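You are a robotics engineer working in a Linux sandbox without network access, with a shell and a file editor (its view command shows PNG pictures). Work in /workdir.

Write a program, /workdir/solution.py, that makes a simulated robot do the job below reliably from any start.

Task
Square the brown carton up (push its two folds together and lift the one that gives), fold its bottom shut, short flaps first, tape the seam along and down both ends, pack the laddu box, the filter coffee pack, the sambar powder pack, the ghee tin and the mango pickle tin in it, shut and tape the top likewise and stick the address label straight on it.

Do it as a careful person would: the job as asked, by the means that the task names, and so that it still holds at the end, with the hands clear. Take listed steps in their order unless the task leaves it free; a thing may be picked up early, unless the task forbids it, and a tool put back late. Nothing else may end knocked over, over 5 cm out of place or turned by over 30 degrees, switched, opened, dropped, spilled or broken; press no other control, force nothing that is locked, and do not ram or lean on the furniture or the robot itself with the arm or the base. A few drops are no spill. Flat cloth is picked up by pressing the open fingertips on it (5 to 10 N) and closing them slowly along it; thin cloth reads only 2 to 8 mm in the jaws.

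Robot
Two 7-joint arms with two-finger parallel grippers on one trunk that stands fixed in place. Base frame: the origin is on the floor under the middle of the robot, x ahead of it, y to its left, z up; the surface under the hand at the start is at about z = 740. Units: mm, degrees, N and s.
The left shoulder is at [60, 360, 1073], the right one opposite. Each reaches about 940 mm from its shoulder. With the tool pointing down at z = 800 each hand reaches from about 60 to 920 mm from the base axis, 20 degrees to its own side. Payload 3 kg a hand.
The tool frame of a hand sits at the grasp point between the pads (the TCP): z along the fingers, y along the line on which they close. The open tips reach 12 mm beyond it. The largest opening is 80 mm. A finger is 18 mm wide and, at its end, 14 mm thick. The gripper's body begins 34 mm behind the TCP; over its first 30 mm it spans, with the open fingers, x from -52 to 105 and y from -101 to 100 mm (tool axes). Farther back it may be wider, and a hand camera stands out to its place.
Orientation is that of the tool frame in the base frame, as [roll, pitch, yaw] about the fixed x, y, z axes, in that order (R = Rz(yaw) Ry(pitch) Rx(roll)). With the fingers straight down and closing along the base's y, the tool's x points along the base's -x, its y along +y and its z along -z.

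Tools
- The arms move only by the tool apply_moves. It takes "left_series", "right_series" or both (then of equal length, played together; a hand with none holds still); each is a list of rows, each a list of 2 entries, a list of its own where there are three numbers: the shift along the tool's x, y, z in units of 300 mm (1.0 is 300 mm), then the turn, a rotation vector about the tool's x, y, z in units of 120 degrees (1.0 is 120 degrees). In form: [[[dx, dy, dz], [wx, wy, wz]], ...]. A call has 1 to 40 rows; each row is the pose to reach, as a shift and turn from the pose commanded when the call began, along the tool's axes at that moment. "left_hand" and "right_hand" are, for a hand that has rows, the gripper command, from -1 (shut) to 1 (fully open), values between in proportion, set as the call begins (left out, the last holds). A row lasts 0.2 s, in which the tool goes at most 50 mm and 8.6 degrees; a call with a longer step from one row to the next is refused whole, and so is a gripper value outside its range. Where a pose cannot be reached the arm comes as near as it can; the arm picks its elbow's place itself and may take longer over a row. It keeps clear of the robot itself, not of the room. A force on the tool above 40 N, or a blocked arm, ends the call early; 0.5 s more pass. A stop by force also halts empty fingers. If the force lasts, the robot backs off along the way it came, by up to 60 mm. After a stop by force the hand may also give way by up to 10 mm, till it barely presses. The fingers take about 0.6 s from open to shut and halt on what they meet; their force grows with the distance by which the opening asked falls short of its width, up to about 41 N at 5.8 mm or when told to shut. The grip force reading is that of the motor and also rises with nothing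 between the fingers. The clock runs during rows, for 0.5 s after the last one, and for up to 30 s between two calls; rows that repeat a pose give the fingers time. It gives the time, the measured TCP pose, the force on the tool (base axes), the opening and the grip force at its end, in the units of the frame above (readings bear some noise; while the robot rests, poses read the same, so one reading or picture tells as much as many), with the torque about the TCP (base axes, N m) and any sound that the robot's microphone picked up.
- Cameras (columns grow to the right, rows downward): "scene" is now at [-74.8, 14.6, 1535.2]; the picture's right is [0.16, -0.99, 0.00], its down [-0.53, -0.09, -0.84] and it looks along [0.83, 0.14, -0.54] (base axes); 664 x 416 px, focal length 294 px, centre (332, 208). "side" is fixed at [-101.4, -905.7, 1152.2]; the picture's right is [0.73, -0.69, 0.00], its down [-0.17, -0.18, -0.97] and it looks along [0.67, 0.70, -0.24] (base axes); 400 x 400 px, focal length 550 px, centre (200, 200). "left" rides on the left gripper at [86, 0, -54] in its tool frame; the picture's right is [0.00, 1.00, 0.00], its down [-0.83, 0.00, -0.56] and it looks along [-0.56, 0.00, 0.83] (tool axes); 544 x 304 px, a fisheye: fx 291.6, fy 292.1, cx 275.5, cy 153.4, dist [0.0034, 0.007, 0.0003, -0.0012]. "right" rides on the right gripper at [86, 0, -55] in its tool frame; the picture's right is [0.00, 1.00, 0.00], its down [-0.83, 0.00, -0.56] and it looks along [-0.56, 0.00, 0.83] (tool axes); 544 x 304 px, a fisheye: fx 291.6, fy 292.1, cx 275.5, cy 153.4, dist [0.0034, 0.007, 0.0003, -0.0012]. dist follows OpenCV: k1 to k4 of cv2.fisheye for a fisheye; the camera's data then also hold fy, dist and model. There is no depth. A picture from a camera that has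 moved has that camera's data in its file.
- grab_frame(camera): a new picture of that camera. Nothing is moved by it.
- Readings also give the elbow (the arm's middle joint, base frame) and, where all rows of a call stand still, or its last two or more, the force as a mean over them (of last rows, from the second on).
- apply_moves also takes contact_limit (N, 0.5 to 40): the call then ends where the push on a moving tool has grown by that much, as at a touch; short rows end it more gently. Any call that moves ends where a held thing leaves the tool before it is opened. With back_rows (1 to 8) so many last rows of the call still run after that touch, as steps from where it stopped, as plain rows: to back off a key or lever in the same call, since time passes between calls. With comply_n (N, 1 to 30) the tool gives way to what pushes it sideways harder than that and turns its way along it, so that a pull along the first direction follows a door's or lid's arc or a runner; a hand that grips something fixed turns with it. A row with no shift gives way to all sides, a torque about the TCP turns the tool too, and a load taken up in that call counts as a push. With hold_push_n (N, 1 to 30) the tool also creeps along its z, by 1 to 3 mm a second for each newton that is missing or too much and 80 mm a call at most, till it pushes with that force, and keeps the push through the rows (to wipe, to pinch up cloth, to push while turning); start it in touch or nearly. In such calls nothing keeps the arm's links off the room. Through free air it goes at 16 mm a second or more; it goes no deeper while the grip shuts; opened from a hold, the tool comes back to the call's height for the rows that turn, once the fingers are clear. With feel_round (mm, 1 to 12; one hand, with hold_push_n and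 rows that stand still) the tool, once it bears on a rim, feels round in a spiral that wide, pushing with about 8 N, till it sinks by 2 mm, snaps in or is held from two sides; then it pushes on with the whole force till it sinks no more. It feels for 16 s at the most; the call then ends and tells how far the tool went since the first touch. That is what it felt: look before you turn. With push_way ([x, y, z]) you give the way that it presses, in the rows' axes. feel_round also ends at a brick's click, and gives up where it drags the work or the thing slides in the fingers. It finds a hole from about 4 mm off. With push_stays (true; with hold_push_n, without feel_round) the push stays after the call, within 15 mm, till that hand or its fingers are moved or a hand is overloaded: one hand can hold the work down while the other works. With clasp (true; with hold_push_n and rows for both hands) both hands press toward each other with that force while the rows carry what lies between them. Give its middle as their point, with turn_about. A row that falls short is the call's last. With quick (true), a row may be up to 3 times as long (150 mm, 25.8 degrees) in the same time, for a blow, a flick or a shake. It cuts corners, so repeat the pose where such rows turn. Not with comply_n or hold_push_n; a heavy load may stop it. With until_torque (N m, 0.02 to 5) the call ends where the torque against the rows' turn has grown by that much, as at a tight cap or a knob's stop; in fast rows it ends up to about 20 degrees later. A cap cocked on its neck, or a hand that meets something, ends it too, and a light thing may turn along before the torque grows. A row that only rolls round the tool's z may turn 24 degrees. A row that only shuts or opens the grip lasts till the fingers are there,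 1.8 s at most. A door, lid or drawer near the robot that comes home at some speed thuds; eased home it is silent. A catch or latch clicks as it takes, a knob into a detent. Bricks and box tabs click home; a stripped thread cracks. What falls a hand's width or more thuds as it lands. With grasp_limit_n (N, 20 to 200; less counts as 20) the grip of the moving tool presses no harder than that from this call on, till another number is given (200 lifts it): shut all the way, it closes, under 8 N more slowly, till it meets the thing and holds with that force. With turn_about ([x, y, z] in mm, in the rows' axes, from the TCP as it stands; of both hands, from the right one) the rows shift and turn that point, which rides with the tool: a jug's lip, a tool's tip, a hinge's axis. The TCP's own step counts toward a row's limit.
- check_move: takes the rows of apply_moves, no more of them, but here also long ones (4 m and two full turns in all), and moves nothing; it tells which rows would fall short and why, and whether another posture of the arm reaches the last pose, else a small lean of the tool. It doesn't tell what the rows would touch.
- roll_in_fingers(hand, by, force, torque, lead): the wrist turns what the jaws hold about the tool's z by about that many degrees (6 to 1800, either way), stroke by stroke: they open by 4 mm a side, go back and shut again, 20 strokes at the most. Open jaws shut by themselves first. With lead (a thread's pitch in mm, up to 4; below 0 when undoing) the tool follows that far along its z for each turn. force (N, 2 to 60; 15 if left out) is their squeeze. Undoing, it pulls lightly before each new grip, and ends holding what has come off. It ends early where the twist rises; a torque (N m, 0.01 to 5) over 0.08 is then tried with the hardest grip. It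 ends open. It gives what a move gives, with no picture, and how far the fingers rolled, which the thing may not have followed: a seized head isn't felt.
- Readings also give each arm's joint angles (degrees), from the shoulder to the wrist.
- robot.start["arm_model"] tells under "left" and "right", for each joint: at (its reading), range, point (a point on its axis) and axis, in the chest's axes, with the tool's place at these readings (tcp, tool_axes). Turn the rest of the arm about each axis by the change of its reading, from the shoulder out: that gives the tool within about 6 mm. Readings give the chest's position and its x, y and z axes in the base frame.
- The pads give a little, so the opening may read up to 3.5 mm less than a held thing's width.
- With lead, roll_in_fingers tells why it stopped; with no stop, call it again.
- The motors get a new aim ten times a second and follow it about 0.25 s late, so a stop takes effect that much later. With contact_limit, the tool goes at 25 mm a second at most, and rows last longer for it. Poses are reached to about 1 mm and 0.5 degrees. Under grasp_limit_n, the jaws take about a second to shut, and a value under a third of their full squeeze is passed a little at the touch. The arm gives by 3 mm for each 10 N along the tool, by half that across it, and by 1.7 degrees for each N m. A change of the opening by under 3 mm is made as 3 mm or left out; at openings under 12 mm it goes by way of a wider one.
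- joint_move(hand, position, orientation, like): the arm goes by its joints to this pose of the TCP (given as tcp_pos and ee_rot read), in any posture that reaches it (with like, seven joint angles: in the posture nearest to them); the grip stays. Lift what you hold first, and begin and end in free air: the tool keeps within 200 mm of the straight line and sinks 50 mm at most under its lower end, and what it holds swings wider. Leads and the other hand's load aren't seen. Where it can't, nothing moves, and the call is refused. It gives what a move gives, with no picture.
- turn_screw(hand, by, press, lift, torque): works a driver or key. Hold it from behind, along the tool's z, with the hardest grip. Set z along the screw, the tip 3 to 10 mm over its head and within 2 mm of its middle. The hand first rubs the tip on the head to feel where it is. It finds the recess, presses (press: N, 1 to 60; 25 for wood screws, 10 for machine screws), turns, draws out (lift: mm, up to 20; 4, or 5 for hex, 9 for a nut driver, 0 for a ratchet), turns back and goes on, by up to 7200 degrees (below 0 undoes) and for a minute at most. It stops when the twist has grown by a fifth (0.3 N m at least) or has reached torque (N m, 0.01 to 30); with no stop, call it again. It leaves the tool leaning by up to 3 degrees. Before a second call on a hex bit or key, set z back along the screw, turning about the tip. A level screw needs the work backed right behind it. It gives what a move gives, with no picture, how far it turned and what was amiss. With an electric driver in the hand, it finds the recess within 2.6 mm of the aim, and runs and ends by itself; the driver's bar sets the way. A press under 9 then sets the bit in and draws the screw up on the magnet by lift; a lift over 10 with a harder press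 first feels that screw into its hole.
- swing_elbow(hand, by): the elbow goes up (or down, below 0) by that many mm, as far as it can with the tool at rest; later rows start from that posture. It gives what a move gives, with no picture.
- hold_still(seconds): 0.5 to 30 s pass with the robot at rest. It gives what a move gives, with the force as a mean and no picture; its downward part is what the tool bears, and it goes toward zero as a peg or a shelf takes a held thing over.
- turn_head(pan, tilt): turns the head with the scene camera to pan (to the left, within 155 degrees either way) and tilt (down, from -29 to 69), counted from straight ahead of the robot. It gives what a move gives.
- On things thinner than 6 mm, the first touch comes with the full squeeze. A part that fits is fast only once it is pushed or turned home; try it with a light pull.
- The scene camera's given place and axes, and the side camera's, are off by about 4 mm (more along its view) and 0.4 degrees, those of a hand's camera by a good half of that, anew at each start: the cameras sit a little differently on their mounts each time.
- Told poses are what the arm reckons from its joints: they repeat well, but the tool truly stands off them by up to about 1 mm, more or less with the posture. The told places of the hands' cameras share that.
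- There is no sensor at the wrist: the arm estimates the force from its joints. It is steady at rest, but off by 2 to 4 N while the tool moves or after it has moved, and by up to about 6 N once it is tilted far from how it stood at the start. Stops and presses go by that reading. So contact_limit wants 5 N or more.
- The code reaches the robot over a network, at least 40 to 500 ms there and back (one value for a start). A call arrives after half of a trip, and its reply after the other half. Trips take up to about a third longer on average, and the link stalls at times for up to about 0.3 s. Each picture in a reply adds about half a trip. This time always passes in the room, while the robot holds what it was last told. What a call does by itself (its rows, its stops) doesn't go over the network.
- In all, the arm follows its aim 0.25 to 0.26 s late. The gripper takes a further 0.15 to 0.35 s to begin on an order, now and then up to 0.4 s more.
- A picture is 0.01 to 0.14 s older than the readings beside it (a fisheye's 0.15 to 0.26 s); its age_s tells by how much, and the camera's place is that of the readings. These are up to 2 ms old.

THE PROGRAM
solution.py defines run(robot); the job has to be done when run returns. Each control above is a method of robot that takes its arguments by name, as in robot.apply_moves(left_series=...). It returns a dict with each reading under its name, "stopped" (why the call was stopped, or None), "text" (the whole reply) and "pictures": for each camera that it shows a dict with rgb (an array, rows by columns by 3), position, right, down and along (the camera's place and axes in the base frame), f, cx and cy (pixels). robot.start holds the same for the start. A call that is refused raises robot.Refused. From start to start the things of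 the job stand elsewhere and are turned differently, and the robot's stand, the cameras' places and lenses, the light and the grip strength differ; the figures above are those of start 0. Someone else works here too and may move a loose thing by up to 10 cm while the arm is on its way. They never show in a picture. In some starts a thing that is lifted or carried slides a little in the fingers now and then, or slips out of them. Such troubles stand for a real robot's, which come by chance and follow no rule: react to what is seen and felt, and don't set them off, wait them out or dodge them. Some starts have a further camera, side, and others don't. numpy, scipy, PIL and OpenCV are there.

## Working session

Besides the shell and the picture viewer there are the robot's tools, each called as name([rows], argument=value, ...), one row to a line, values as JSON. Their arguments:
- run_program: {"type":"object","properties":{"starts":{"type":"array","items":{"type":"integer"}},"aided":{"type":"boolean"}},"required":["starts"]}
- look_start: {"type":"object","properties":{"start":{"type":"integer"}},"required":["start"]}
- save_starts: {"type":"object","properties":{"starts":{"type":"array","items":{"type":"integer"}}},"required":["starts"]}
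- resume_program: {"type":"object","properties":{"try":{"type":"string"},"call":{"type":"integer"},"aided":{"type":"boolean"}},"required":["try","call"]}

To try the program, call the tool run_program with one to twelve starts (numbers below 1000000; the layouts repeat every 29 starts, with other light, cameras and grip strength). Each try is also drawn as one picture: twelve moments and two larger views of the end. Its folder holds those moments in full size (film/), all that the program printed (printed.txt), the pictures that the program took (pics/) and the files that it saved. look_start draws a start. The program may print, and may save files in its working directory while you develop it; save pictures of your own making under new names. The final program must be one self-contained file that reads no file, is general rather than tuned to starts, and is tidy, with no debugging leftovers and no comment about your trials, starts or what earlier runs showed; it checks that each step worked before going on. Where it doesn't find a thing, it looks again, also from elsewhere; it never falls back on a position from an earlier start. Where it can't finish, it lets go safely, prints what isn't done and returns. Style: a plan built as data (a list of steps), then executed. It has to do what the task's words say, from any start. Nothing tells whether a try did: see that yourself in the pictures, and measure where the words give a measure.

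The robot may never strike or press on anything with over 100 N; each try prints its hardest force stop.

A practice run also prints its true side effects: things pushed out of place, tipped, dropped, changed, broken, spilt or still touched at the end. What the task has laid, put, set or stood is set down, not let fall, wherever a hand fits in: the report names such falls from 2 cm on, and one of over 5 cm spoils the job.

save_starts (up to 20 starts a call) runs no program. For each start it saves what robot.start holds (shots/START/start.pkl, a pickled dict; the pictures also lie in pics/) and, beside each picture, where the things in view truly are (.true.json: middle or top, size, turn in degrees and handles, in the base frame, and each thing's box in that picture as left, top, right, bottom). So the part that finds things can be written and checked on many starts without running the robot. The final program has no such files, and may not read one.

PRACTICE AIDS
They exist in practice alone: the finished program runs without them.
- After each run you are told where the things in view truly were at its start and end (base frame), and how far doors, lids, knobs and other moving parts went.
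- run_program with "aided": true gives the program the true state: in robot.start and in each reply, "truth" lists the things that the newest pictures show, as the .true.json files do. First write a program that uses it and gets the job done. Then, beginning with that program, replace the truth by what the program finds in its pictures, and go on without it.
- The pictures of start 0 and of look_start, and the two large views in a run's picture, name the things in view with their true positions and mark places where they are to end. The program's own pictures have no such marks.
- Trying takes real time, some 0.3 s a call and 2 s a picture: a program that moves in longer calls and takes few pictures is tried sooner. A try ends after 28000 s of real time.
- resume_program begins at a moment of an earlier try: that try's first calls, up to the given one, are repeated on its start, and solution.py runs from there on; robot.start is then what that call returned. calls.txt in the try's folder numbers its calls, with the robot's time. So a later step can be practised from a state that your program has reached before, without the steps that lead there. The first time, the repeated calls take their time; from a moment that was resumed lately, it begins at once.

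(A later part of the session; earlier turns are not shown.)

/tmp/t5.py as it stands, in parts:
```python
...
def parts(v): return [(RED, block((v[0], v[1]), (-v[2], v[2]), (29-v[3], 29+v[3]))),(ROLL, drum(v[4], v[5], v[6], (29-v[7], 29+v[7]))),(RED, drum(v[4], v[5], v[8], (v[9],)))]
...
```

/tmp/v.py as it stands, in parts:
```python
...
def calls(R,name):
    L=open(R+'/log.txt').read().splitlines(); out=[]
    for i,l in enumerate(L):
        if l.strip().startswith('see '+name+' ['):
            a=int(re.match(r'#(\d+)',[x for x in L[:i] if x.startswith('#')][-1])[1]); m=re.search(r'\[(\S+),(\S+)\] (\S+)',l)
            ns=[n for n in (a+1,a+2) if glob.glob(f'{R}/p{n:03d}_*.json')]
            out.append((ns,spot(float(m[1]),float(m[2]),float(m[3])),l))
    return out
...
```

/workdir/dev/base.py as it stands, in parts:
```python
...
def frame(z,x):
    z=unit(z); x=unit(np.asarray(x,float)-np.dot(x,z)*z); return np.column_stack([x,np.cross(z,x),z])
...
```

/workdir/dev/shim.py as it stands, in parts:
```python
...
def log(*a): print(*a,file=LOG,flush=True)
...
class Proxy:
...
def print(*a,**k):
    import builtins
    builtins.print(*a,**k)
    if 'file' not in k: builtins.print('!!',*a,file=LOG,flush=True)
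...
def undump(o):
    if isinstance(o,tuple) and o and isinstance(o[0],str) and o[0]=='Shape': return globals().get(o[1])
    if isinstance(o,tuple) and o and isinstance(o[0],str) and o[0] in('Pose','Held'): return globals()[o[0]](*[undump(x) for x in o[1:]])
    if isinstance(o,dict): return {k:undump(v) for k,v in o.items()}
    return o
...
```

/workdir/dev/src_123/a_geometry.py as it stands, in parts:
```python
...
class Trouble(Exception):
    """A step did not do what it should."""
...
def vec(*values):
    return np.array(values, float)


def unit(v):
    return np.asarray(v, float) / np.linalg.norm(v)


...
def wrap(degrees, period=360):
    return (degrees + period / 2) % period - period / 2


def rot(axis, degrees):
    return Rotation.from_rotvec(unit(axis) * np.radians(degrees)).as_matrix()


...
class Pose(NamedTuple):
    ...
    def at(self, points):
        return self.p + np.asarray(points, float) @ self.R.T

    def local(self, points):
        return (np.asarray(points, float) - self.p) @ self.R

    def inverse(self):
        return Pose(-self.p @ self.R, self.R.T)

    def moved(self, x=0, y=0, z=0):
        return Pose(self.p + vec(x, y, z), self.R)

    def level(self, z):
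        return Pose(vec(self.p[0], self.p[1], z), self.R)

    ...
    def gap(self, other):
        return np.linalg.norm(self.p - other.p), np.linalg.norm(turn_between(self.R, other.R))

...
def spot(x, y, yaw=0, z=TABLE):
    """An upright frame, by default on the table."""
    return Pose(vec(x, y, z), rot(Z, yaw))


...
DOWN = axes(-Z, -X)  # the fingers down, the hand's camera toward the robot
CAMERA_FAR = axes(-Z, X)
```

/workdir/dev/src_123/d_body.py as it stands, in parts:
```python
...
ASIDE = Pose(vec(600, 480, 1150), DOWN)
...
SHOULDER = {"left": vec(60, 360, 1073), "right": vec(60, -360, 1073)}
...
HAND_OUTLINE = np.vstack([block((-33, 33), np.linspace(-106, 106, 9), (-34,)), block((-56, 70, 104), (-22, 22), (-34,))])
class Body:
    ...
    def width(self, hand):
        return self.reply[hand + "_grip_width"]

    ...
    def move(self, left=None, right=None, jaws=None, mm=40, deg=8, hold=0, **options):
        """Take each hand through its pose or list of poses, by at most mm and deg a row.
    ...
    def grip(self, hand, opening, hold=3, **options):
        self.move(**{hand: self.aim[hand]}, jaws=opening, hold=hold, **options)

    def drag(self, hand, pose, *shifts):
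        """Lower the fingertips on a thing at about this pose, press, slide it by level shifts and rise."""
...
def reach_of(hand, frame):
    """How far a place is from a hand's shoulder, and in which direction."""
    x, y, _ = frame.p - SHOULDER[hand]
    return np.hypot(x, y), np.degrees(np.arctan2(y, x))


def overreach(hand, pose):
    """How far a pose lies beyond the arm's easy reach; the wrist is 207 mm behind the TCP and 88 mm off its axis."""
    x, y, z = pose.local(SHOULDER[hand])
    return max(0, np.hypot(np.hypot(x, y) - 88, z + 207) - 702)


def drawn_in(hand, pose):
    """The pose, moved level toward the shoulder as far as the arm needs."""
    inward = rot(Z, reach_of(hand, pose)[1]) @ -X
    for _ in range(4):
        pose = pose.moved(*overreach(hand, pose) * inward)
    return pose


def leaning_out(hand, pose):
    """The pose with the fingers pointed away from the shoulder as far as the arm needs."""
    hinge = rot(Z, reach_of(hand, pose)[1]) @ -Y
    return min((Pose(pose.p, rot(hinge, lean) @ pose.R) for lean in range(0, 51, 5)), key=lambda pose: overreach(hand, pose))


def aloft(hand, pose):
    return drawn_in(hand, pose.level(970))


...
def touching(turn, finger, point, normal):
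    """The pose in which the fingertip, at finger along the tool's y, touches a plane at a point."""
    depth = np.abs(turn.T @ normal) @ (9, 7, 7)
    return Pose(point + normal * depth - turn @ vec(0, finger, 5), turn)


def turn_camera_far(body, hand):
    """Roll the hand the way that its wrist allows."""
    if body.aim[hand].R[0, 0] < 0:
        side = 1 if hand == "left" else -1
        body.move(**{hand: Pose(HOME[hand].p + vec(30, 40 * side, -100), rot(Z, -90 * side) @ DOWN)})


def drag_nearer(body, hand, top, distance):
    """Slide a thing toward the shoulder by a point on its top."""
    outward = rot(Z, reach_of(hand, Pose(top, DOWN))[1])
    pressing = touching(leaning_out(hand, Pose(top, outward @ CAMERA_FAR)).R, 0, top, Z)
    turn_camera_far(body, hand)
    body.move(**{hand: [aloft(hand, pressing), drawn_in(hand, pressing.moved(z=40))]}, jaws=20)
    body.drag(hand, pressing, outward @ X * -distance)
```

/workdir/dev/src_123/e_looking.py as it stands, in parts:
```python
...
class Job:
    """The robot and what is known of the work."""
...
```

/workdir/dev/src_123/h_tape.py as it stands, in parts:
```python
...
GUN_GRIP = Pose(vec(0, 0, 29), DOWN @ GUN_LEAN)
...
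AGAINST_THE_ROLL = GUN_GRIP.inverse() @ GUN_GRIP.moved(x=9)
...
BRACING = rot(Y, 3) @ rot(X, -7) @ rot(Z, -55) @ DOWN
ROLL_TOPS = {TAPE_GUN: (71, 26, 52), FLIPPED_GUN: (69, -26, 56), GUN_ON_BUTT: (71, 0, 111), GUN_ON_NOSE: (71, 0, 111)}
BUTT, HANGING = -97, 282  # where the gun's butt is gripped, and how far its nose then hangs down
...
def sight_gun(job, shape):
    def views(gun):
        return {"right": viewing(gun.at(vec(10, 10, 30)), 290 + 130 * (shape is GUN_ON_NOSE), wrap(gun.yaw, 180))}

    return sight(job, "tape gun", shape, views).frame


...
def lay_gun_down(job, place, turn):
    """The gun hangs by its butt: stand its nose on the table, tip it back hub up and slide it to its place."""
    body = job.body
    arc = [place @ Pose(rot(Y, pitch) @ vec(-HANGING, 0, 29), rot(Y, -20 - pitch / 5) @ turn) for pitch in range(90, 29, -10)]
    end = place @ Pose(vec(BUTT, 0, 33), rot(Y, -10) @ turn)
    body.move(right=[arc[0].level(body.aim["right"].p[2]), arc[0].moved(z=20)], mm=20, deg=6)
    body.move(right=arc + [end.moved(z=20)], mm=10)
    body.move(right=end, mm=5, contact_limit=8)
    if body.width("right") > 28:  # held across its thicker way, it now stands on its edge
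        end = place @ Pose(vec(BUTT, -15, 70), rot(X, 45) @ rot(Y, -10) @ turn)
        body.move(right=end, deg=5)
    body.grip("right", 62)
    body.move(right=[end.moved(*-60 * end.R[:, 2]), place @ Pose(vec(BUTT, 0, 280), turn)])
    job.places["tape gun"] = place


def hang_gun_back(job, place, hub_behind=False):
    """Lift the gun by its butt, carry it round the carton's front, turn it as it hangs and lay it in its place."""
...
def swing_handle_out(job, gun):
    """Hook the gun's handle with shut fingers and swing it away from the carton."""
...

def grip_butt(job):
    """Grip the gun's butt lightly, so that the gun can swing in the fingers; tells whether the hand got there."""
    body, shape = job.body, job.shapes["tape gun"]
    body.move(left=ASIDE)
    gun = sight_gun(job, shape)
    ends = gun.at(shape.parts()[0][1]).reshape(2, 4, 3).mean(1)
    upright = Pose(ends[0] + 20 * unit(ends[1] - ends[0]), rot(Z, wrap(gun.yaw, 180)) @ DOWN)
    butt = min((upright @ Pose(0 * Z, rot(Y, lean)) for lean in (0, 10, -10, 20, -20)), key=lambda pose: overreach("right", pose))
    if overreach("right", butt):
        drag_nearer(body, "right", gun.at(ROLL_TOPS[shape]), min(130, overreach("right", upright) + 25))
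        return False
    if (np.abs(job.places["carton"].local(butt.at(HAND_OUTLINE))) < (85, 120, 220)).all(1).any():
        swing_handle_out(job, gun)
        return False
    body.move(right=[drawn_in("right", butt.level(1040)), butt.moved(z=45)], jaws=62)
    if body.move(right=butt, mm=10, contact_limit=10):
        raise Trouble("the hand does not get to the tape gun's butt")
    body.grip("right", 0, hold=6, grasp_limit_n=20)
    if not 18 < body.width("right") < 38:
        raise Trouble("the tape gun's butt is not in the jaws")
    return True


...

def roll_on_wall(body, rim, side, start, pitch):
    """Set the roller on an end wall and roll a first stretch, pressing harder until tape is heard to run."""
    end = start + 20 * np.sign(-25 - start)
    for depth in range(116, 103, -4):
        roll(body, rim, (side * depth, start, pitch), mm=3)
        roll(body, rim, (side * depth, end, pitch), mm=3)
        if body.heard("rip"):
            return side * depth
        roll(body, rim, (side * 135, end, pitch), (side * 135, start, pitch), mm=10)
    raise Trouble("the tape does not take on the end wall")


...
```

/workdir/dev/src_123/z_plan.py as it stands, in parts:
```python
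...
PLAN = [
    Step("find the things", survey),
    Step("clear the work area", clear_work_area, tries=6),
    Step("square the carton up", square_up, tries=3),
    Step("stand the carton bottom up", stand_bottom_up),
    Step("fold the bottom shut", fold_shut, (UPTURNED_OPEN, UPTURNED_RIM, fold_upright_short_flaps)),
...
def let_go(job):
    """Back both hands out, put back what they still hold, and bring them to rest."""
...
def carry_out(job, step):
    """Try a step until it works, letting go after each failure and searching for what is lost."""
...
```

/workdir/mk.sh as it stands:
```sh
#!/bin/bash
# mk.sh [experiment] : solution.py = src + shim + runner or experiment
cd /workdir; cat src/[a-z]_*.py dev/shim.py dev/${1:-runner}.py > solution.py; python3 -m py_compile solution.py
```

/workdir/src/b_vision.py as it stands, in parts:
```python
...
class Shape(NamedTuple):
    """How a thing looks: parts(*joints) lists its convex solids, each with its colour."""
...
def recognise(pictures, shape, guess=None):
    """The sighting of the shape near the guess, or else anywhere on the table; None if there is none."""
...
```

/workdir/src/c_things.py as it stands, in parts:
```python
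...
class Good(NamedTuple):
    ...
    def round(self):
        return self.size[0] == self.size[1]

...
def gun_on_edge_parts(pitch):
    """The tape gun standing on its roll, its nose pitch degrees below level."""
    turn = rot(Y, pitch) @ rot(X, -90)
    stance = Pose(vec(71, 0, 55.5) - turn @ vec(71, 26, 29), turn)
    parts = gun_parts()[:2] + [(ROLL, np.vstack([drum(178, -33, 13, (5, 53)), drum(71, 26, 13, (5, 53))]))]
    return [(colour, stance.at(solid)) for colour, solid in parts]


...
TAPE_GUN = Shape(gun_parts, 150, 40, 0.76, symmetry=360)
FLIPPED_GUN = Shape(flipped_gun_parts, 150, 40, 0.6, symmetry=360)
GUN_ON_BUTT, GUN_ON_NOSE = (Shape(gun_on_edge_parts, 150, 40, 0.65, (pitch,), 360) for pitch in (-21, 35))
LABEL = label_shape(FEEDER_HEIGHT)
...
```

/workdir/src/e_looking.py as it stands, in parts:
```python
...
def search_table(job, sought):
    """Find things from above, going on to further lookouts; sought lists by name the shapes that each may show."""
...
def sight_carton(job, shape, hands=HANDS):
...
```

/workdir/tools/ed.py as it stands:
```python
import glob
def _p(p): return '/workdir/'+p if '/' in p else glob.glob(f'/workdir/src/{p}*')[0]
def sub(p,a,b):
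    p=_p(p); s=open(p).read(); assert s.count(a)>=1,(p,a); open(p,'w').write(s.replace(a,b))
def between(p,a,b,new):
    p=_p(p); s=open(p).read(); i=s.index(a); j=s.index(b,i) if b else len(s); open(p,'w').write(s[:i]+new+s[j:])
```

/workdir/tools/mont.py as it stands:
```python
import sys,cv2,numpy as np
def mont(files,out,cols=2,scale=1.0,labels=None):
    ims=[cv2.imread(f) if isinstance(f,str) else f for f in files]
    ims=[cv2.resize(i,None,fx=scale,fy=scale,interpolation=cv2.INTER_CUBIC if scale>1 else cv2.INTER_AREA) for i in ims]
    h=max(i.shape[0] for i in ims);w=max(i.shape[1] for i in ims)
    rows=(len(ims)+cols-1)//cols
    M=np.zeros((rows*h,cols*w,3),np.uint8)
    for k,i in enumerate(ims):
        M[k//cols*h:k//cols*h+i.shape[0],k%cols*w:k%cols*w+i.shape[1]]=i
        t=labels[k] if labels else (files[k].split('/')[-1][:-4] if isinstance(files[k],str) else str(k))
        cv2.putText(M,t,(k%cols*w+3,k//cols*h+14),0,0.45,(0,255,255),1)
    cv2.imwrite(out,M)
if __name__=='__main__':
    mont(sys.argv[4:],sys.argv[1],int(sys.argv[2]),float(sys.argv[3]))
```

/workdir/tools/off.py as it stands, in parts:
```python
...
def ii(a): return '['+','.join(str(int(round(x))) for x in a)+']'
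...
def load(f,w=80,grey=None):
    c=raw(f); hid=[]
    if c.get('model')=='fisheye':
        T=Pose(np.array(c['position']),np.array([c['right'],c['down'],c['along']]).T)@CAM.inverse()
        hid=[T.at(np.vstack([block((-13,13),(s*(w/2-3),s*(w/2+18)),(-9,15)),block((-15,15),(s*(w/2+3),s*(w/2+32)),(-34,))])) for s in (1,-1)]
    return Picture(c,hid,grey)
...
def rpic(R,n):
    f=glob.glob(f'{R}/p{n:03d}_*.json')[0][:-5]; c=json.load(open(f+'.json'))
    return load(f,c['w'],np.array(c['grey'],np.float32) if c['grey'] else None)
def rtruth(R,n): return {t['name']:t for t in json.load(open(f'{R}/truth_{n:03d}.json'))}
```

```bash
cd /workdir; nproc; cat > /tmp/t1.py <<'EOF'
exec(open('/workdir/tools/off.py').read())
from multiprocessing import Pool
SH={'G':TAPE_GUN,'F':FLIPPED_GUN,'B':GUN_ON_BUTT,'N':GUN_ON_NOSE}
def one(a):
    R,n=a; pic=rpic(R,n); out=f'{R[-12:]} {n} eye{ii(pic.eye)}'
    T=rtruth(R,n).get('red tape gun')
    out+=f" T{ii(T['centre'])}{T['yaw']:.0f}t{T['tilt']}" if T else ' T-'
    for k,s in SH.items():
        f=recognise([pic],s._replace(least_match=.45))
        if f: out+=f" | {k}{ii(f.frame.p[:2])}{f.frame.yaw:.0f} {ii(f.joints) if f.joints else ''} m{f.match:.2f} s{f.seen:.2f}"
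    return out
jobs=[]
for R in sorted(glob.glob('/workdir/runs/12[23]_*')):
    last=None
    for f in sorted(glob.glob(R+'/p*_right.json')):
        n=int(f.split('/')[-1][1:4]); c=json.load(open(f))
        if n>150 and c['position'][2]>1195:
            T=rtruth(R,n).get('red tape gun'); key=(tuple(np.round(np.array(T['centre'])/15)) if T else None, round(c['position'][1]/30))
            if (T is None or T['tilt']>20) and key!=last: jobs.append((R,n))
            last=key
print(len(jobs))
cv2.setNumThreads(1)
with Pool(4) as p:
    for o in p.imap(one,jobs): print(o)
EOF
timeout 560 python3 /tmp/t1.py
```

```text
2
63
122_start123 164 eye[516,-470,1204] T- | G[788,-444]5  m0.87 s1.00 | B[879,-393]-154 [-45] m0.47 s1.00 | N[758,-430]-3 [47] m0.63 s1.00
122_start123 223 eye[515,-341,1204] T- | F[667,-681]119  m0.76 s1.00 | B[689,-621]121 [-46] m0.52 s1.00 | N[694,-619]123 [-46] m0.53 s1.00
122_start123 246 eye[515,-341,1205] T[747,-350,804]-131t90 | F[844,-325]-114  m0.45 s1.00 | B[804,-303]-142 [-17] m0.51 s1.00
122_start123 249 eye[446,-470,1235] T- | F[817,-280]-145  m0.47 s1.00 | B[793,-305]-137 [-10] m0.57 s1.00
122_start123 252 eye[585,-233,1205] T[747,-350,804]-131t90 | B[774,-324]-135 [-5] m0.61 s1.00 | N[829,-281]-158 [-32] m0.49 s1.00
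122_start123 261 eye[515,-470,1204] T[747,-350,804]-131t90 | F[811,-279]-144  m0.45 s1.00 | B[770,-327]-132 [0] m0.76 s1.00 | N[778,-293]-120 [45] m0.49 s0.99
123_start116 163 eye[515,-339,1205] T- | G[792,-579]92  m0.88 s1.00 | F[799,-707]-90  m0.53 s1.00 | B[763,-572]106 [-13] m0.66 s1.00 | N[689,-458]-50 [49] m0.66 s1.00
123_start116 202 eye[514,-470,1204] T- | G[746,-548]12  m0.88 s1.00 | F[741,-524]34  m0.47 s1.00
123_start116 230 eye[514,-339,1204] T- | B[803,-598]150 [-21] m0.78 s1.00 | N[804,-598]150 [-21] m0.78 s1.00
123_start116 303 eye[514,-470,1204] T[696,-545,817]153t90 | B[732,-566]153 [28] m0.92 s1.00 | N[733,-567]153 [29] m0.92 s1.00
123_start119 155 eye[515,-341,1205] T- | G[721,-644]79  m0.86 s1.00 | F[703,-771]-101  m0.53 s1.00 | B[651,-503]-64 [48] m0.67 s1.00 | N[695,-629]94 [-13] m0.66 s1.00
123_start119 222 eye[515,-340,1204] T- | G[721,-588]51  m0.87 s1.00 | F[701,-577]73  m0.50 s1.00 | B[700,-576]73 [-22] m0.68 s1.00
123_start119 289 eye[515,-340,1204] T- | G[760,-718]84  m0.50 s1.00 | B[741,-696]102 [-22] m0.81 s1.00 | N[740,-696]101 [-22] m0.81 s1.00
123_start119 363 eye[515,-471,1204] T- | F[900,-819]-175  m0.54 s0.52 | B[861,-771]162 [-11] m0.52 s0.66 | N[868,-772]166 [-7] m0.53 s0.52
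123_start121 187 eye[513,-340,1204] T- | G[783,-525]105  m0.87 s1.00 | F[819,-648]-76  m0.53 s1.00 | B[665,-424]-42 [52] m0.65 s1.00 | N[758,-528]120 [-15] m0.64 s1.00
123_start121 226 eye[513,-470,1205] T- | G[730,-485]-8  m0.88 s1.00 | B[717,-452]-27 [-92] m0.54 s1.00 | N[712,-470]-13 [50] m0.60 s1.00
123_start121 254 eye[513,-340,1204] T- | G[827,-597]102  m0.51 s1.00 | B[803,-586]119 [-22] m0.84 s1.00 | N[803,-586]119 [-21] m0.84 s1.00
123_start121 310 eye[513,-471,1204] T- | G[725,-486]-8  m0.89 s1.00 | B[671,-474]-3 [-67] m0.56 s1.00 | N[707,-470]-13 [51] m0.60 s1.00
123_start121 338 eye[513,-340,1204] T- | G[739,-519]73  m0.88 s1.00 | F[716,-517]95  m0.50 s1.00 | B[717,-512]91 [-19] m0.65 s1.00 | N[716,-513]91 [-19] m0.66 s1.00
123_start121 377 eye[514,-470,1204] T- | G[721,-488]-8  m0.89 s1.00 | B[707,-454]-27 [-92] m0.54 s1.00 | N[703,-471]-14 [51] m0.59 s1.00
123_start121 405 eye[514,-340,1205] T- | G[737,-540]55  m0.89 s1.00 | F[717,-529]77  m0.53 s1.00 | B[721,-533]82 [-28] m0.64 s1.00 | N[721,-532]82 [-28] m0.64 s1.00
123_start121 444 eye[513,-470,1204] T- | G[716,-489]-8  m0.89 s1.00 | B[703,-455]-29 [-94] m0.55 s1.00 | N[699,-472]-14 [52] m0.58 s1.00
123_start121 472 eye[513,-340,1204] T- | G[848,-534]89  m0.86 s1.00 | F[853,-659]-91  m0.53 s1.00 | B[815,-522]104 [-12] m0.73 s1.00 | N[815,-522]104 [-12] m0.73 s1.00
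123_start121 527 eye[514,-469,1205] T- | G[712,-490]-8  m0.89 s1.00 | B[701,-455]-29 [-93] m0.53 s1.00 | N[696,-473]-15 [52] m0.60 s1.00
123_start121 555 eye[514,-340,1204] T- | G[732,-529]63  m0.89 s1.00 | F[709,-522]85  m0.52 s1.00 | B[713,-522]85 [-24] m0.65 s1.00 | N[660,-413]-26 [55] m0.60 s1.00
123_start122 194 eye[515,-341,1204] T- | G[762,-648]73  m0.87 s1.00 | F[728,-772]-109  m0.54 s1.00 | B[733,-625]86 [-10] m0.71 s1.00 | N[733,-625]86 [-10] m0.70 s1.00
123_start122 216 eye[515,-340,1204] T[664,-381,789]-72t90 | B[653,-353]-71 [-22] m0.74 s1.00 | N[653,-353]-71 [-22] m0.74 s1.00
123_start122 255 eye[514,-341,1204] T[649,-389,789]-54t90 | B[626,-364]-52 [-12] m0.84 s0.98 | N[624,-363]-51 [-10] m0.83 s0.97
123_start122 272 eye[515,-342,1205] T[638,-412,788]-28t90
123_start122 296 eye[514,-340,1204] T- | G[739,-633]-16  m0.89 s1.00 | F[746,-611]5  m0.49 s1.00 | B[738,-655]43 [-59] m0.78 s1.00 | N[722,-633]22 [-48] m0.81 s1.00
123_start122 313 eye[515,-471,1204] T- | G[699,-583]11  m0.89 s1.00 | F[694,-560]33  m0.50 s1.00 | B[688,-596]54 [-58] m0.65 s1.00 | N[681,-520]-15 [52] m0.55 s1.00
123_start122 338 eye[515,-340,1205] T- | G[860,-504]101  m0.88 s1.00 | F[887,-629]-81  m0.53 s1.00 | B[826,-497]114 [-11] m0.69 s1.00 | N[731,-410]-34 [48] m0.65 s1.00
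123_start122 393 eye[514,-471,1205] T- | G[697,-585]11  m0.89 s1.00 | F[691,-562]32  m0.51 s1.00 | B[680,-595]50 [-55] m0.62 s1.00 | N[679,-520]-16 [52] m0.55 s1.00
123_start122 421 eye[515,-340,1204] T- | B[684,-795]84 [-32] m0.81 s1.00 | N[683,-795]83 [-32] m0.80 s1.00
123_start122 461 eye[445,-471,1234] T-
123_start122 464 eye[585,-231,1204] T- | F[933,179]40  m0.50 s1.00
123_start122 476 eye[515,-341,1204] T-
123_start122 479 eye[445,-471,1235] T-
123_start122 482 eye[585,-230,1205] T- | F[933,178]40  m0.49 s1.00
123_start122 491 eye[514,-470,1204] T-
123_start129 152 eye[541,-332,1241] T- | N[665,50]14 [235] m0.48 s1.00
123_start129 210 eye[659,26,1234] T[681,-5,1107]-98t90
123_start129 250 eye[513,-340,1204] T[664,-421,789]83t90 | G[673,-458]72  m0.57 s1.00 | B[659,-457]84 [-22] m0.86 s1.00 | N[659,-457]84 [-23] m0.86 s1.00
123_start129 283 eye[514,-340,1204] T- | G[743,-779]-6  m0.86 s1.00 | F[747,-757]17  m0.51 s1.00 | B[736,-761]24 [-28] m0.75 s1.00 | N[730,-767]37 [-34] m0.72 s1.00
123_start129 300 eye[514,-470,1205] T- | G[709,-755]8  m0.88 s1.00 | F[704,-733]30  m0.52 s1.00 | B[696,-744]36 [-31] m0.72 s1.00 | N[696,-644]-51 [49] m0.58 s1.00
123_start129 328 eye[514,-340,1204] T- | G[716,-694]-61  m0.73 s1.00 | B[817,-744]153 [-42] m0.58 s1.00 | N[824,-695]-166 [-46] m0.67 s1.00
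123_start129 383 eye[514,-470,1204] T- | G[705,-757]8  m0.88 s1.00 | F[700,-734]30  m0.51 s1.00 | B[697,-751]43 [-37] m0.70 s1.00 | N[823,-708]-179 [-214] m0.64 s1.00
123_start129 412 eye[514,-340,1204] T-
123_start129 415 eye[443,-472,1234] T- | F[619,-925]127  m0.69 s1.00 | B[628,-892]111 [-14] m0.49 s1.00 | N[628,-891]111 [-14] m0.49 s1.00
123_start129 418 eye[584,-231,1204] T-
123_start129 430 eye[513,-340,1204] T-
123_start129 433 eye[443,-470,1234] T- | F[612,-931]125  m0.68 s1.00 | B[621,-898]110 [-14] m0.48 s1.00 | N[622,-897]110 [-14] m0.48 s1.00
123_start129 436 eye[584,-231,1205] T-
123_start129 448 eye[514,-340,1204] T-
123_start129 451 eye[444,-470,1234] T- | F[608,-935]124  m0.68 s1.00 | B[618,-903]109 [-14] m0.48 s1.00 | N[618,-902]109 [-14] m0.48 s1.00
123_start129 454 eye[583,-230,1205] T-
123_start129 469 eye[514,-469,1205] T- | F[609,-934]124  m0.66 s1.00 | B[627,-896]106 [-13] m0.53 s1.00
123_start130 152 eye[514,-339,1204] T- | G[826,-652]93  m0.84 s1.00 | F[802,-658]114  m0.52 s1.00 | B[799,-651]111 [-17] m0.67 s1.00 | N[798,-651]111 [-17] m0.67 s1.00
123_start130 210 eye[513,-470,1204] T- | G[786,-490]-16  m0.89 s1.00 | B[883,-472]-169 [-45] m0.47 s1.00 | N[764,-480]-17 [46] m0.60 s1.00
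123_start130 238 eye[514,-339,1204] T- | G[830,-636]99  m0.84 s1.00 | F[856,-767]-81  m0.53 s1.00 | B[796,-620]111 [-10] m0.64 s1.00 | N[803,-638]116 [-17] m0.67 s1.00
123_start130 293 eye[514,-470,1204] T- | G[779,-486]-15  m0.88 s1.00 | B[878,-468]-166 [-45] m0.46 s1.00 | N[760,-478]-18 [46] m0.61 s1.00
123_start130 322 eye[513,-339,1204] T- | G[741,-683]76  m0.51 s1.00 | F[879,135]48  m0.50 s1.00 | B[723,-665]96 [-22] m0.82 s1.00 | N[724,-665]96 [-22] m0.82 s1.00
123_start130 376 eye[513,-471,1204] T[726,-628,789]95t90 | G[740,-674]79  m0.52 s1.00 | B[724,-664]96 [-22] m0.84 s1.00 | N[724,-664]96 [-22] m0.84 s1.00
```

```bash
cd /workdir; cat src/i_goods.py
```

```text
# --------------------------------------------------------------------- goods

OVER_PARKING = Pose(vec(650, 230, 1080), rot(Y, -20) @ CAMERA_FAR)
BITE = 3
STRETCH = 14  # how far beyond its easy reach an arm still gets
LANES = ((FLAT_SPOT, 48, 225), (FLAT_SPOT, 140, 200), (WORK_SPOT, 70, 245))  # frame, half width, extent to the left


class Way(NamedTuple):
    """A way to take a thing: the hand, its lean, and its pose in the base frame."""
    hand: str
    lean: float
    pose: Pose


def grip_on(good, lean):
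    """The hand's pose in the frame of a thing that it holds by its top."""
    return Pose(vec(0, 0, good.size[2] - BITE), rot(Y, -lean) @ CAMERA_FAR)


def grip_at(good, frame, hand, lean):
    """The hand's pose on a thing, turned as far as its shape or the wrist's range asks."""
    heading = reach_of(hand, frame)[1]
    turn = 5 if good.round else max(-16, wrap(frame.yaw - heading - 55, 180) + 55)
    return spot(*frame.p[:2], heading + turn) @ grip_on(good, lean)


def way_to_take(good, frame):
    """The first way that reaches the thing: with the left hand and the lean for packing it, if that will do."""
    ways = [Way(hand, lean, grip_at(good, frame, hand, lean)) for hand in HANDS for lean in range(good.lean, 46, 5)]
    return min(ways, key=lambda way: overreach(way.hand, way.pose))


def is_in_reach(good, frame):
    return not overreach("left", grip_at(good, frame, "left", good.lean))


def is_handy(good, frame):
    """Whether the thing stands clear of the work, where the left hand can take it to pack it."""
    outline = frame.at(good.shape.parts()[0][1])
    in_the_way = any(abs(x) < half_width and y < extent
                     for lane, half_width, extent in LANES for x, y, _ in lane.local(outline))
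    return not in_the_way and WORK_SPOT.local(frame.p)[1] > 270 and is_in_reach(good, frame)


def way_out(job, pose):
    """The shift to the left that takes a hand's pose clear of the carton's spread flaps."""
    floor = job.places["carton"]
    for distance in range(0, 250, 10):
        x, y, _ = np.abs(floor.local(pose.at(HAND_OUTLINE)) + distance * Y).T
        if job.shapes["carton"] is not UPRIGHT_SPREAD or not np.any((x < 85) & (y < 165) | (x < 132) & (y < 118)):
            break
    return distance * floor.R[:, 1]


def sight_good(job, good):
    """Look at a thing from close above with the hand that can take it."""
    body = job.body
    hand = way_to_take(good, job.places[good.name]).hand
    if hand == "right":
        body.move(left=Pose(ASIDE.p, body.aim["left"].R))
    turn_camera_far(body, hand)

    def hover(frame):
        pose = grip_at(good, frame, hand, way_to_take(good, frame).lean)
        return pose.moved(*way_out(job, pose)).moved(z=120)

    body.move(**{hand: aloft(hand, hover(job.places[good.name]))}, jaws=80)
    return sight(job, good.name, good.shape, lambda frame: {hand: hover(frame)}).frame


def drag_from_carton(job, good, shift):
    """Reach under the flap with the hand's narrow side, and drag a thing out by its far edge, so that it cannot tip."""
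    body, away = job.body, unit(shift)
    edge = job.places[good.name].at(good.size[2] * Z) - (good.size[1] / 2 - 2) * away
    turn = leaning_out("left", Pose(edge, job.places["carton"].R @ rot(X, -20) @ rot(Z, -90) @ DOWN)).R
    pressing = touching(turn, 0, edge, Z)
    outside = pressing.moved(*shift).moved(z=20)
    body.move(left=[aloft("left", outside), outside], jaws=14)
    body.move(left=pressing.moved(z=20), mm=12)
    body.drag("left", pressing, shift + 25 * away)
    job.places[good.name] = job.places[good.name].moved(*shift + 20 * away)


def get_at(job, good):
    """Sight a thing, and drag it while the open hand cannot get round it."""
    body = job.body
    for _ in range(4):
        frame = sight_good(job, good)
        hand, _, pose = way_to_take(good, frame)
        top, shift = frame.at(good.size[2] * Z), way_out(job, pose)
        if shift.any():
            drag_from_carton(job, good, shift)
        elif overreach(hand, pose) > STRETCH:
            drag_nearer(body, hand, top, overreach(hand, pose) + 25)
        elif good.name in job.missed:
            job.missed.remove(good.name)
            pressing = touching(pose.R, 0, top, Z)
            shifts = [distance * pose.R[:, 1] for distance in (28, -28, 0)]
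            body.move(**{hand: pressing.moved(z=20)}, jaws=14)
            body.drag(hand, pressing, *[shift + way_out(job, pose.moved(*shift)) for shift in shifts])
        else:
            return
    raise Trouble(f"the hand cannot get at the {good.name}")


def take(job, good):
    """Grip the thing that has just been sighted; tells the way."""
    body, frame = job.body, job.places[good.name]
    hand, _, pose = way = way_to_take(good, frame)
    job.missed.add(good.name)
    body.move(**{hand: [pose.moved(z=60), pose.moved(z=25)]}, jaws=good.size[1] + 22)
    if body.move(**{hand: pose}, mm=10, contact_limit=8):
        raise Trouble(f"the fingers do not get round the {good.name}")
    body.grip(hand, 0, hold=6, grasp_limit_n=20)
    if not -5 < body.width(hand) - good.size[1] < 2:
        raise Trouble(f"the {good.name} is not square in the jaws")
    gripped = fit([body.picture(hand)], good.shape, frame, 60, 0.5)
    note('gripped', frame.local(gripped.frame.p), round(gripped.match, 2), round(gripped.seen, 2))
    if gripped.match < 0.5 or np.linalg.norm(gripped.frame.p - frame.p) > 11:
        raise Trouble(f"the {good.name} is not gripped by its middle")
    job.missed.remove(good.name)
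    job.dropped.pop(good.name, None)
    job.holding[hand] = Held(good.name, body.width(hand), pose)
    return way


def set_down(job, hand, pose):
    """Lower the held thing to a pose, or until it touches, let go and rise."""
    body = job.body
    body.move(**{hand: [aloft(hand, pose), drawn_in(hand, pose.moved(z=130)), pose.moved(z=50)]}, mm=25)
    body.move(**{hand: pose}, mm=6, contact_limit=6)
    body.grip(hand, job.holding.pop(hand).width + 11)
    body.move(**{hand: [pose.moved(z=60), drawn_in(hand, pose.moved(z=130)), aloft(hand, pose)]}, mm=20)


def carry(job, hand, pose):
    origin = job.holding[hand].origin
    job.body.move(**{hand: [origin.moved(z=60), aloft(hand, origin)]}, mm=25)
    set_down(job, hand, pose)


def free_place(job, good):
    """The nearest bare patch of table on which the thing would be handy."""
    body, frame = job.body, job.places[good.name]
    hand, lean, _ = way_to_take(good, frame)
    turn_camera_far(body, "left")
    body.move(left=[body.aim["left"].level(1000), OVER_PARKING], jaws=80)
    view = Overhead(body.picture("left"), vec(680, 230, TABLE), 280, 4.0)
    _, saturation, value = cv2.split(cv2.medianBlur(view.hsv, 3))
    bare = (view.seen & (saturation < 0.2) & (value > 0.45) & (value < 1.5)).astype(np.uint8)
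    bare |= cv2.dilate(view.outline([frame.at(good.shape.parts()[0][1])]), np.ones((7, 7))) & view.seen
    for finger_room in (64, 52):
        footprint = np.ones((round((good.size[1] + finger_room) / view.step), round((good.size[0] + 28) / view.step)))
        points = view.points[cv2.erode(bare, footprint, borderValue=0) > 0]
        for point in sorted(points, key=lambda point: np.linalg.norm(point - frame.p)):
            place = spot(*point[:2], -12)
            if (540 < reach_of("left", place)[0] < 785 and is_handy(good, place.moved(y=-12))
                    and not overreach(hand, grip_at(good, place, hand, lean))):
                return place
    raise Trouble(f"there is no free place for the {good.name}")


def park(job, good):
    """Move a thing that is in the way, or too far off to be packed, to a handy place."""
    place = free_place(job, good)
    get_at(job, good)
    hand, lean, _ = take(job, good)
    carry(job, hand, grip_at(good, place, hand, lean))
    job.places[good.name] = place
    if hand == "right":
        job.body.go_home("right")
    get_at(job, good)


def clear_work_area(job):
    awkward = [good for good in GOODS if not is_handy(good, job.places[good.name])]
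    for good in sorted(awkward, key=lambda good: way_to_take(good, job.places[good.name]).hand == "left"):
        park(job, good)
    if awkward:
        job.body.move(left=job.body.aim["left"].level(1000))
        job.body.go_home()


def lies_packed(job, good, floor):
    """Whether the left camera sees the thing's top at its place in the carton."""
    length, width, height = good.size
    top = block(np.linspace(-0.3, 0.3, 9) * length, np.linspace(-0.3, 0.3, 9) * width, (height,)) + good.place
    colours, seen = job.body.picture("left").sample(floor.at(top)[None])
    share = good.colour._replace(saturation=0.3, white=0).share(cv2.cvtColor(colours, cv2.COLOR_RGB2HSV))
    return seen.any() and share[seen].mean() > 0.35


def fell_into_place(job, good):
    body = job.body
    floor = sight_carton(job, UPRIGHT_SPREAD).frame.moved(z=9)
    body.move(right=HOME["right"].moved(y=-80))
    turn_camera_far(body, "left")
    body.move(left=aloft("left", packing(good._replace(slant=0), floor, good.lean)), jaws=80)
    return lies_packed(job, good, floor)


def packing(good, floor, lean):
    """The hand's pose that lets the thing go at its place in the carton."""
    low_edge = vec(0, np.sign(good.slant) * good.size[1] / 2, 0)
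    turn = rot(X, -good.slant)
    return floor @ Pose(vec(*good.place) + good.lift * Z + low_edge - turn @ low_edge, turn) @ grip_on(good, lean)


def is_pushed_off(job, good):
    return overreach("left", packing(good, job.places["carton"].moved(z=9), good.lean)) > STRETCH


def pack(job, good):
    body = job.body
    if job.dropped.pop(good.name, None) and fell_into_place(job, good):
        return
    if is_pushed_off(job, good):
        draw_carton(job, WORK_SPOT.moved(y=5))
    get_at(job, good)
    if not is_in_reach(good, job.places[good.name]):
        park(job, good)
    hand, lean, _ = take(job, good)
    floor = sight_carton(job, UPRIGHT_SPREAD, ["right"]).frame.moved(z=9)
    body.move(right=HOME["right"].moved(y=-80))
    if is_pushed_off(job, good):
        raise Trouble("the carton has been pushed out of reach")
    carry(job, hand, packing(good, floor, lean))
    body.grip(hand, 80)
    if not lies_packed(job, good, floor):
        raise Trouble(f"the {good.name} is not at its place in the carton")
```

```bash
cd /workdir; cat > /tmp/e.py <<'EOF'
exec(open('tools/ed.py').read())
sub('c_things','turn = rot(Y, pitch) @ rot(X, -90)','turn = rot(Y, np.clip(pitch, -22, 41)) @ rot(X, -90)')
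sub('c_things','GUN_ON_BUTT, GUN_ON_NOSE = (Shape(gun_on_edge_parts, 150, 40, 0.65, (pitch,), 360) for pitch in (-21, 35))','GUN_ON_EDGE = Shape(gun_on_edge_parts, 150, 40, 0.7, joints=(-5,), symmetry=360)')
between('d_body','def drag_nearer',None,'''def drag_towards(body, hand, top, goal, distance):
    """Slide a thing toward a goal by a point on its top."""
    outward = rot(Z, reach_of(hand, Pose(top, DOWN))[1])
    pressing = touching(leaning_out(hand, Pose(top, outward @ CAMERA_FAR)).R, 0, top, Z)
    turn_camera_far(body, hand)
    body.move(**{hand: [aloft(hand, pressing), drawn_in(hand, pressing.moved(z=40))]}, jaws=20)
    body.drag(hand, pressing, distance * unit((goal - top) * (1, 1, 0)))
''')
sub('i_goods','drag_nearer(body, hand, top, overreach(hand, pose) + 25)','drag_towards(body, hand, top, SHOULDER[hand], overreach(hand, pose) + 25)')
sub('h_tape','ROLL_TOPS = {TAPE_GUN: (71, 26, 52), FLIPPED_GUN: (69, -26, 56), GUN_ON_BUTT: (71, 0, 111), GUN_ON_NOSE: (71, 0, 111)}','ROLL_TOPS = {TAPE_GUN: (71, 26, 52), FLIPPED_GUN: (69, -26, 56)}')
sub('h_tape','290 + 130 * (shape is GUN_ON_NOSE)','380 if shape is GUN_ON_EDGE else 290')
sub('h_tape','''    if body.width("right") > 28:  # held across its thicker way, it now stands on its edge
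        end = place @ Pose(vec(BUTT, -15, 70), rot(X, 45) @ rot(Y, -10) @ turn)
        body.move(right=end, deg=5)
''','')
between('h_tape','def grip_butt','def roll_on_wall','''def topple_gun(body, gun):
    """Push the gun over from its edge on to its side, away from the robot."""
    push = spot(*gun.at(71 * X)[:2], wrap(gun.yaw - 115, 180) + 25)
    start, end = (push @ Pose(vec(x, 0, 103), rot(Y, -30) @ DOWN) for x in (-62, 35))
    body.move(right=[drawn_in("right", start.level(1040)), start.moved(z=70)], jaws=0)
    if body.move(right=start, mm=10, contact_limit=10):
        raise Trouble("the hand does not get beside the tape gun")
    body.move(right=end, mm=10)
    body.move(right=[end.moved(z=50), aloft("right", end)])


def grip_butt(job, place):
    """Grip the gun's butt lightly, so that the gun can swing in the fingers, or else make it easier to get at."""
    body, shape = job.body, job.shapes["tape gun"]
    body.move(left=ASIDE)
    gun = sight_gun(job, shape)
    if shape is GUN_ON_EDGE:
        topple_gun(body, gun)
        return False
    upright = Pose(gun.at(vec(BUTT, 0, shape.parts()[0][1][:, 2].mean())), rot(Z, wrap(gun.yaw, 180)) @ DOWN)
    butt = min((upright @ Pose(0 * Z, rot(Y, lean)) for lean in (0, 10, -10, 20, -20)), key=lambda pose: overreach("right", pose))
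    if excess := max(overreach("right", butt) and overreach("right", upright), place.p[1] - 250 - butt.p[1]):
        drag_towards(body, "right", gun.at(ROLL_TOPS[shape]), vec(620, place.p[1] + 60, 0), min(130, excess + 40))
        return False
    if (np.abs(job.places["carton"].local(butt.at(HAND_OUTLINE))) < (85, 120, 220)).all(1).any():
        swing_handle_out(job, gun)
        return False
    body.move(right=[drawn_in("right", butt.level(1040)), butt.moved(z=45)], jaws=62)
    if body.move(right=butt, mm=10, contact_limit=10):
        raise Trouble("the hand does not get to the tape gun's butt")
    body.grip("right", 0, hold=6, grasp_limit_n=20)
    if not 18 < body.width("right") < 28:
        raise Trouble("the tape gun's butt is not in the jaws")
    return True


def fetch_gun(job, carton):
    """Get the gun that has slipped to lie hub up near its place."""
    place = job.dropped["tape gun"] @ GUN_GRIP.inverse()
    for _ in range(7):
        search_table(job, {"tape gun": [TAPE_GUN, FLIPPED_GUN, GUN_ON_EDGE]})
        gun, shape = job.places["tape gun"], job.shapes["tape gun"]
        x, y, _ = place.local(gun.p)
        if (shape is TAPE_GUN and abs(x) < 90 and -130 < y < 30 and place.gap(gun)[1] < 45
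                and not overreach("right", gun @ GUN_GRIP @ AGAINST_THE_ROLL)):
            return
        sight_carton(job, carton)
        if grip_butt(job, place):
            nose_to_robot = abs(wrap(job.places["tape gun"].yaw)) > 90
            hang_gun_back(job, place, hub_behind=nose_to_robot != (shape is FLIPPED_GUN))
    raise Trouble("the tape gun does not come to lie at its place")


''')
EOF
python3 /tmp/e.py; grep -n "drag_nearer\|GUN_ON_BUTT\|GUN_ON_NOSE" src/*.py dev/shim.py dev/gun_drops2.py; cat res.sh; for s in 116 130 122 119 129; do echo $s; cat runs/123_start$s/marks.txt | tail -7 | tr '\n' ';'; echo; done
```

```text
#!/bin/bash
# res.sh run 'step words' ['stop words'] : prepare a resume; res.sh - - 'stop words' only sets the stop
cd /workdir; python3 - "$@" <<'P'
import sys,glob,json,re
exec(open('/workdir/tools/off.py').read()); exec(open('/workdir/src/z_plan.py').read()); cfg={}
if sys.argv[1]!='-':
    R=run_dir(sys.argv[1]); n,name=[l.strip().split(' ',1) for l in open(R+'/marks.txt') if sys.argv[2] in l][0]
    name=[s.name for s in PLAN if os.environ['FIRST'] in s.name][0] if 'FIRST' in os.environ else name
    cfg=dict(state=f'{R}/state_{int(n):03d}.pkl',first=name); print(R.split('/')[-1],n,name)
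if len(sys.argv)>3: cfg['stop']=[s.name for s in PLAN if sys.argv[3] in s.name][0]
json.dump(cfg,open('/workdir/dev/cfg.json','w'))
P
116
10 clear the work area;31 square the carton up;47 stand the carton bottom up;63 fold the bottom shut;94 tape the bottom;138 drop;205 drop;
130
10 square the carton up;33 stand the carton bottom up;49 fold the bottom shut;80 tape the bottom;127 drop;213 drop;296 drop;
122
33 stand the carton bottom up;49 fold the bottom shut;80 tape the bottom;124 drop;169 drop;316 drop;396 drop;
119
10 square the carton up;41 stand the carton bottom up;57 fold the bottom shut;88 tape the bottom;132 drop;197 drop;264 drop;
129
110 square the carton up;133 stand the carton bottom up;149 fold the bottom shut;180 tape the bottom;224 drop;303 drop;386 drop;
```

```bash
cd /workdir; cat mid.sh dev/mid.py; for s in 116 130 122 119 129; do echo $s; grep -B1 emulated runs/123_start$s/log.txt | grep -v "^--" | tail -2 | cut -c1-100; done; head -3 runs/123_start116/calls.txt
```

```text
#!/bin/bash
# mid.sh run:start 'step' 'stop' call 'patch'
cd /workdir; ./res.sh "$1" "$2" "$3"; python3 - "$4" "$5" <<'P'
import json,sys
c=json.load(open('/workdir/dev/cfg.json')); c['call']=int(sys.argv[1]); c['patch']=sys.argv[2]; json.dump(c,open('/workdir/dev/cfg.json','w'))
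P
./mk.sh mid
def run(robot):
    job,cfg,first=begin(robot); names=[s.name for s in PLAN]; body=job.body
    body.aim={h:body.pose(h) for h in HANDS}; CNT[0]=cfg['call']
    exec(cfg.get('patch',''),globals(),locals())
    let_go(job)
    for step in PLAN[names.index(first):]:
        mark(job,step.name)
        if step.name==cfg.get('stop'): snap(); return
        try:
            if not carry_out(job,step): log('FAIL',step.name); snap(); return
        except Exception as e:
            log('FAIL',traceback.format_exc(limit=-4)); snap(); return
    mark(job,'end'); snap()
116
#218 R[720,-512,928] w0.0 g31 | C[587,-191,866]-4  
   emulated 0.0 {'centre': [775.0, -576.0, 789.0], 'yaw': 149.0, 'tilt': 90}
130
#309 R[720,-567,938] w0.0 g30 | C[585,-186,866]-5  
   emulated 0.0 {'centre': [726.0, -633.0, 789.0], 'yaw': 95.0, 'tilt': 90}
122
#409 R[720,-584,937] w0.0 g20 | C[592,-93,866]-1  
   emulated 0.0 {'centre': [690.0, -754.0, 782.0], 'yaw': 83.0, 'tilt': 90}
119
#277 R[720,-544,919] w0.0 g25 | C[582,-185,866]-2  
   emulated 0.0 {'centre': [739.0, -664.0, 789.0], 'yaw': 101.0, 'tilt': 90}
129
#399 R[720,-733,942] w0.0 g33 | C[597,-72,866]-1  red[617,-880,767]128t174 
   emulated 0.0 {'centre': [617.0, -880.0, 767.0], 'yaw': 128.0, 'tilt': 174}
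1 2.0 s joint_move
2 4.2 s joint_move
3 5.8 s apply_moves
```

```bash
cd /workdir; cat > dev/refetch.py <<'EOF'
def run(robot):
    global bare_stretches
    import glob
    clock=robot.start['clock']; job=Job(Proxy(robot)); JOB[0]=job; body=job.body; bare_stretches=lambda *a: []
    R,call=min(json.load(open('/workdir/dev/cases.json')),key=lambda c:abs(float(open(f'/workdir/runs/{c[0]}/calls.txt').read().split('\n')[c[1]-1].split()[1])-clock))
    st=pickle.load(open([f for f in sorted(glob.glob(f'/workdir/runs/{R}/state_*.pkl')) if int(f[-7:-4])<=call][-1],'rb'))
    vars(job).update(undump(st['job'])); body.grey=st['body']['grey']; CNT[0]=call; log(R,call)
    home=job.places['tape gun']; job.dropped['tape gun']=home@GUN_GRIP
    let_go(job); ok=carry_out(job,PLAN[5]._replace(tries=3)); g=job.places['tape gun']; log('   RESULT',ok,ii([*home.local(g.p)[:2],g.yaw-home.yaw]))
EOF
echo '[["123_start116",218],["123_start130",309],["123_start122",409],["123_start119",277],["123_start129",399]]' > dev/cases.json; ./mk.sh refetch
```

```text
(no output)
```

resume_program(try="123_start116", call=218, aided=true)

```text
start 116: the program ran to its end; ended at 760 s after 110 calls; force stops 0; side effects: none; picture: runs/124_start116/film.png
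truly, at the start (base frame, mm): brown carton middle [691.0, -83.0, 742.0], turned -103.0 degrees; laddu box middle [623.0, 234.0, 757.0], turned 3.0 degrees; brown carton inside top [648.0, -74.0, 818.0], turned -103.0 degrees; filter coffee pack middle [640.0, 134.0, 758.0], turned -11.0 degrees; sambar powder pack middle [863.0, 215.0, 755.0], turned 23.0 degrees; ghee tin middle [741.0, 135.0, 760.0], turned -68.0 degrees; mango pickle tin middle [884.0, 97.0, 760.0], turned -103.0 degrees; address label middle [912.0, -229.0, 815.0], turned -107.0 degrees; brown carton back wall middle [659.0, -230.0, 751.0], turned to 178.0 degrees (shut 90.0, open 0.0); brown carton back bottom flap middle [572.0, -210.0, 751.0], turned to 0.0 degrees (shut 90.0, open 0.0); brown carton back top flap middle [745.0, -249.0, 751.0], turned to 0.0 degrees (shut 90.0, open 0.0); brown carton right bottom flap middle [568.0, -245.0, 744.0], turned to -0.0 degrees (shut 90.0, open 0.0); brown carton left wall middle [699.0, -49.0, 748.0], turned to 2.0 degrees (shut 90.0, open 0.0); brown carton front bottom flap middle [605.0, -64.0, 742.0], turned to 0.0 degrees (shut 90.0, open 0.0); brown carton front top flap middle [778.0, -103.0, 742.0], turned to 0.0 degrees (shut 90.0, open 0.0); brown carton left bottom flap middle [616.0, -31.0, 748.0], turned to 0.0 degrees (shut 90.0, open 0.0)
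truly, at the end (base frame, mm): brown carton middle [587.0, -191.0, 866.0], turned -94.0 degrees; laddu box middle [623.0, 234.0, 757.0], turned 3.0 degrees; brown carton inside top [663.0, -197.0, 911.0], turned -94.0 degrees; filter coffee pack middle [640.0, 134.0, 758.0], turned -11.0 degrees; sambar powder pack middle [863.0, 215.0, 755.0], turned 23.0 degrees; ghee tin middle [741.0, 135.0, 760.0], turned -68.0 degrees; mango pickle tin middle [779.0, 227.0, 760.0], turned -96.0 degrees; address label middle [912.0, -229.0, 815.0], turned -107.0 degrees; brown carton right bottom flap middle [658.0, -272.0, 913.0], turned to 90.0 degrees (shut 90.0, open 0.0); brown carton front bottom flap middle [625.0, -194.0, 917.0], turned to 90.3 degrees (shut 90.0, open 0.0); brown carton back bottom flap middle [701.0, -203.0, 917.0], turned to 90.3 degrees (shut 90.0, open 0.0); brown carton right wall middle [655.0, -310.0, 866.0], turned to 88.6 degrees (shut 90.0, open 0.0); brown carton left bottom flap middle [668.0, -125.0, 913.0], turned to 90.0 degrees (shut 90.0, open 0.0); brown carton back wall middle [740.0, -206.0, 866.0], turned to 91.4 degrees (shut 90.0, open 0.0); brown carton left wall middle [672.0, -87.0, 866.0], turned to 88.6 degrees (shut 90.0, open 0.0); brown carton right top flap middle [654.0, -310.0, 782.0], turned to 0.0 degrees (shut 90.0, open 0.0)
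truly, parts that move: brown carton back wall turns from 90 (shut) to 0 (open) degrees: 178 at the start, 45.4 to 178 on the way, 91.4 at the end; brown carton back bottom flap turns from 90 (shut) to 0 (open) degrees: 0 at the start, -0.1 to 90.3 on the way, 90.3 at the end; brown carton back top flap turns from 90 (shut) to 0 (open) degrees: 0 at the start, -1 to 7 on the way, 1.5 at the end; brown carton right bottom flap turns from 90 (shut) to 0 (open) degrees: -0 at the start, -0 to 127.8 on the way, 90 at the end; brown carton left wall turns from 90 (shut) to 0 (open) degrees: 2 at the start, 2 to 134.6 on the way, 88.6 at the end; brown carton front bottom flap turns from 90 (shut) to 0 (open) degrees: 0 at the start, 0 to 90.3 on the way, 90.3 at the end; brown carton front top flap turns from 90 (shut) to 0 (open) degrees: 0 at the start, 0 to 5.9 on the way, 0.4 at the end; brown carton left bottom flap turns from 90 (shut) to 0 (open) degrees: 0 at the start, 0 to 148 on the way, 90 at the end
```

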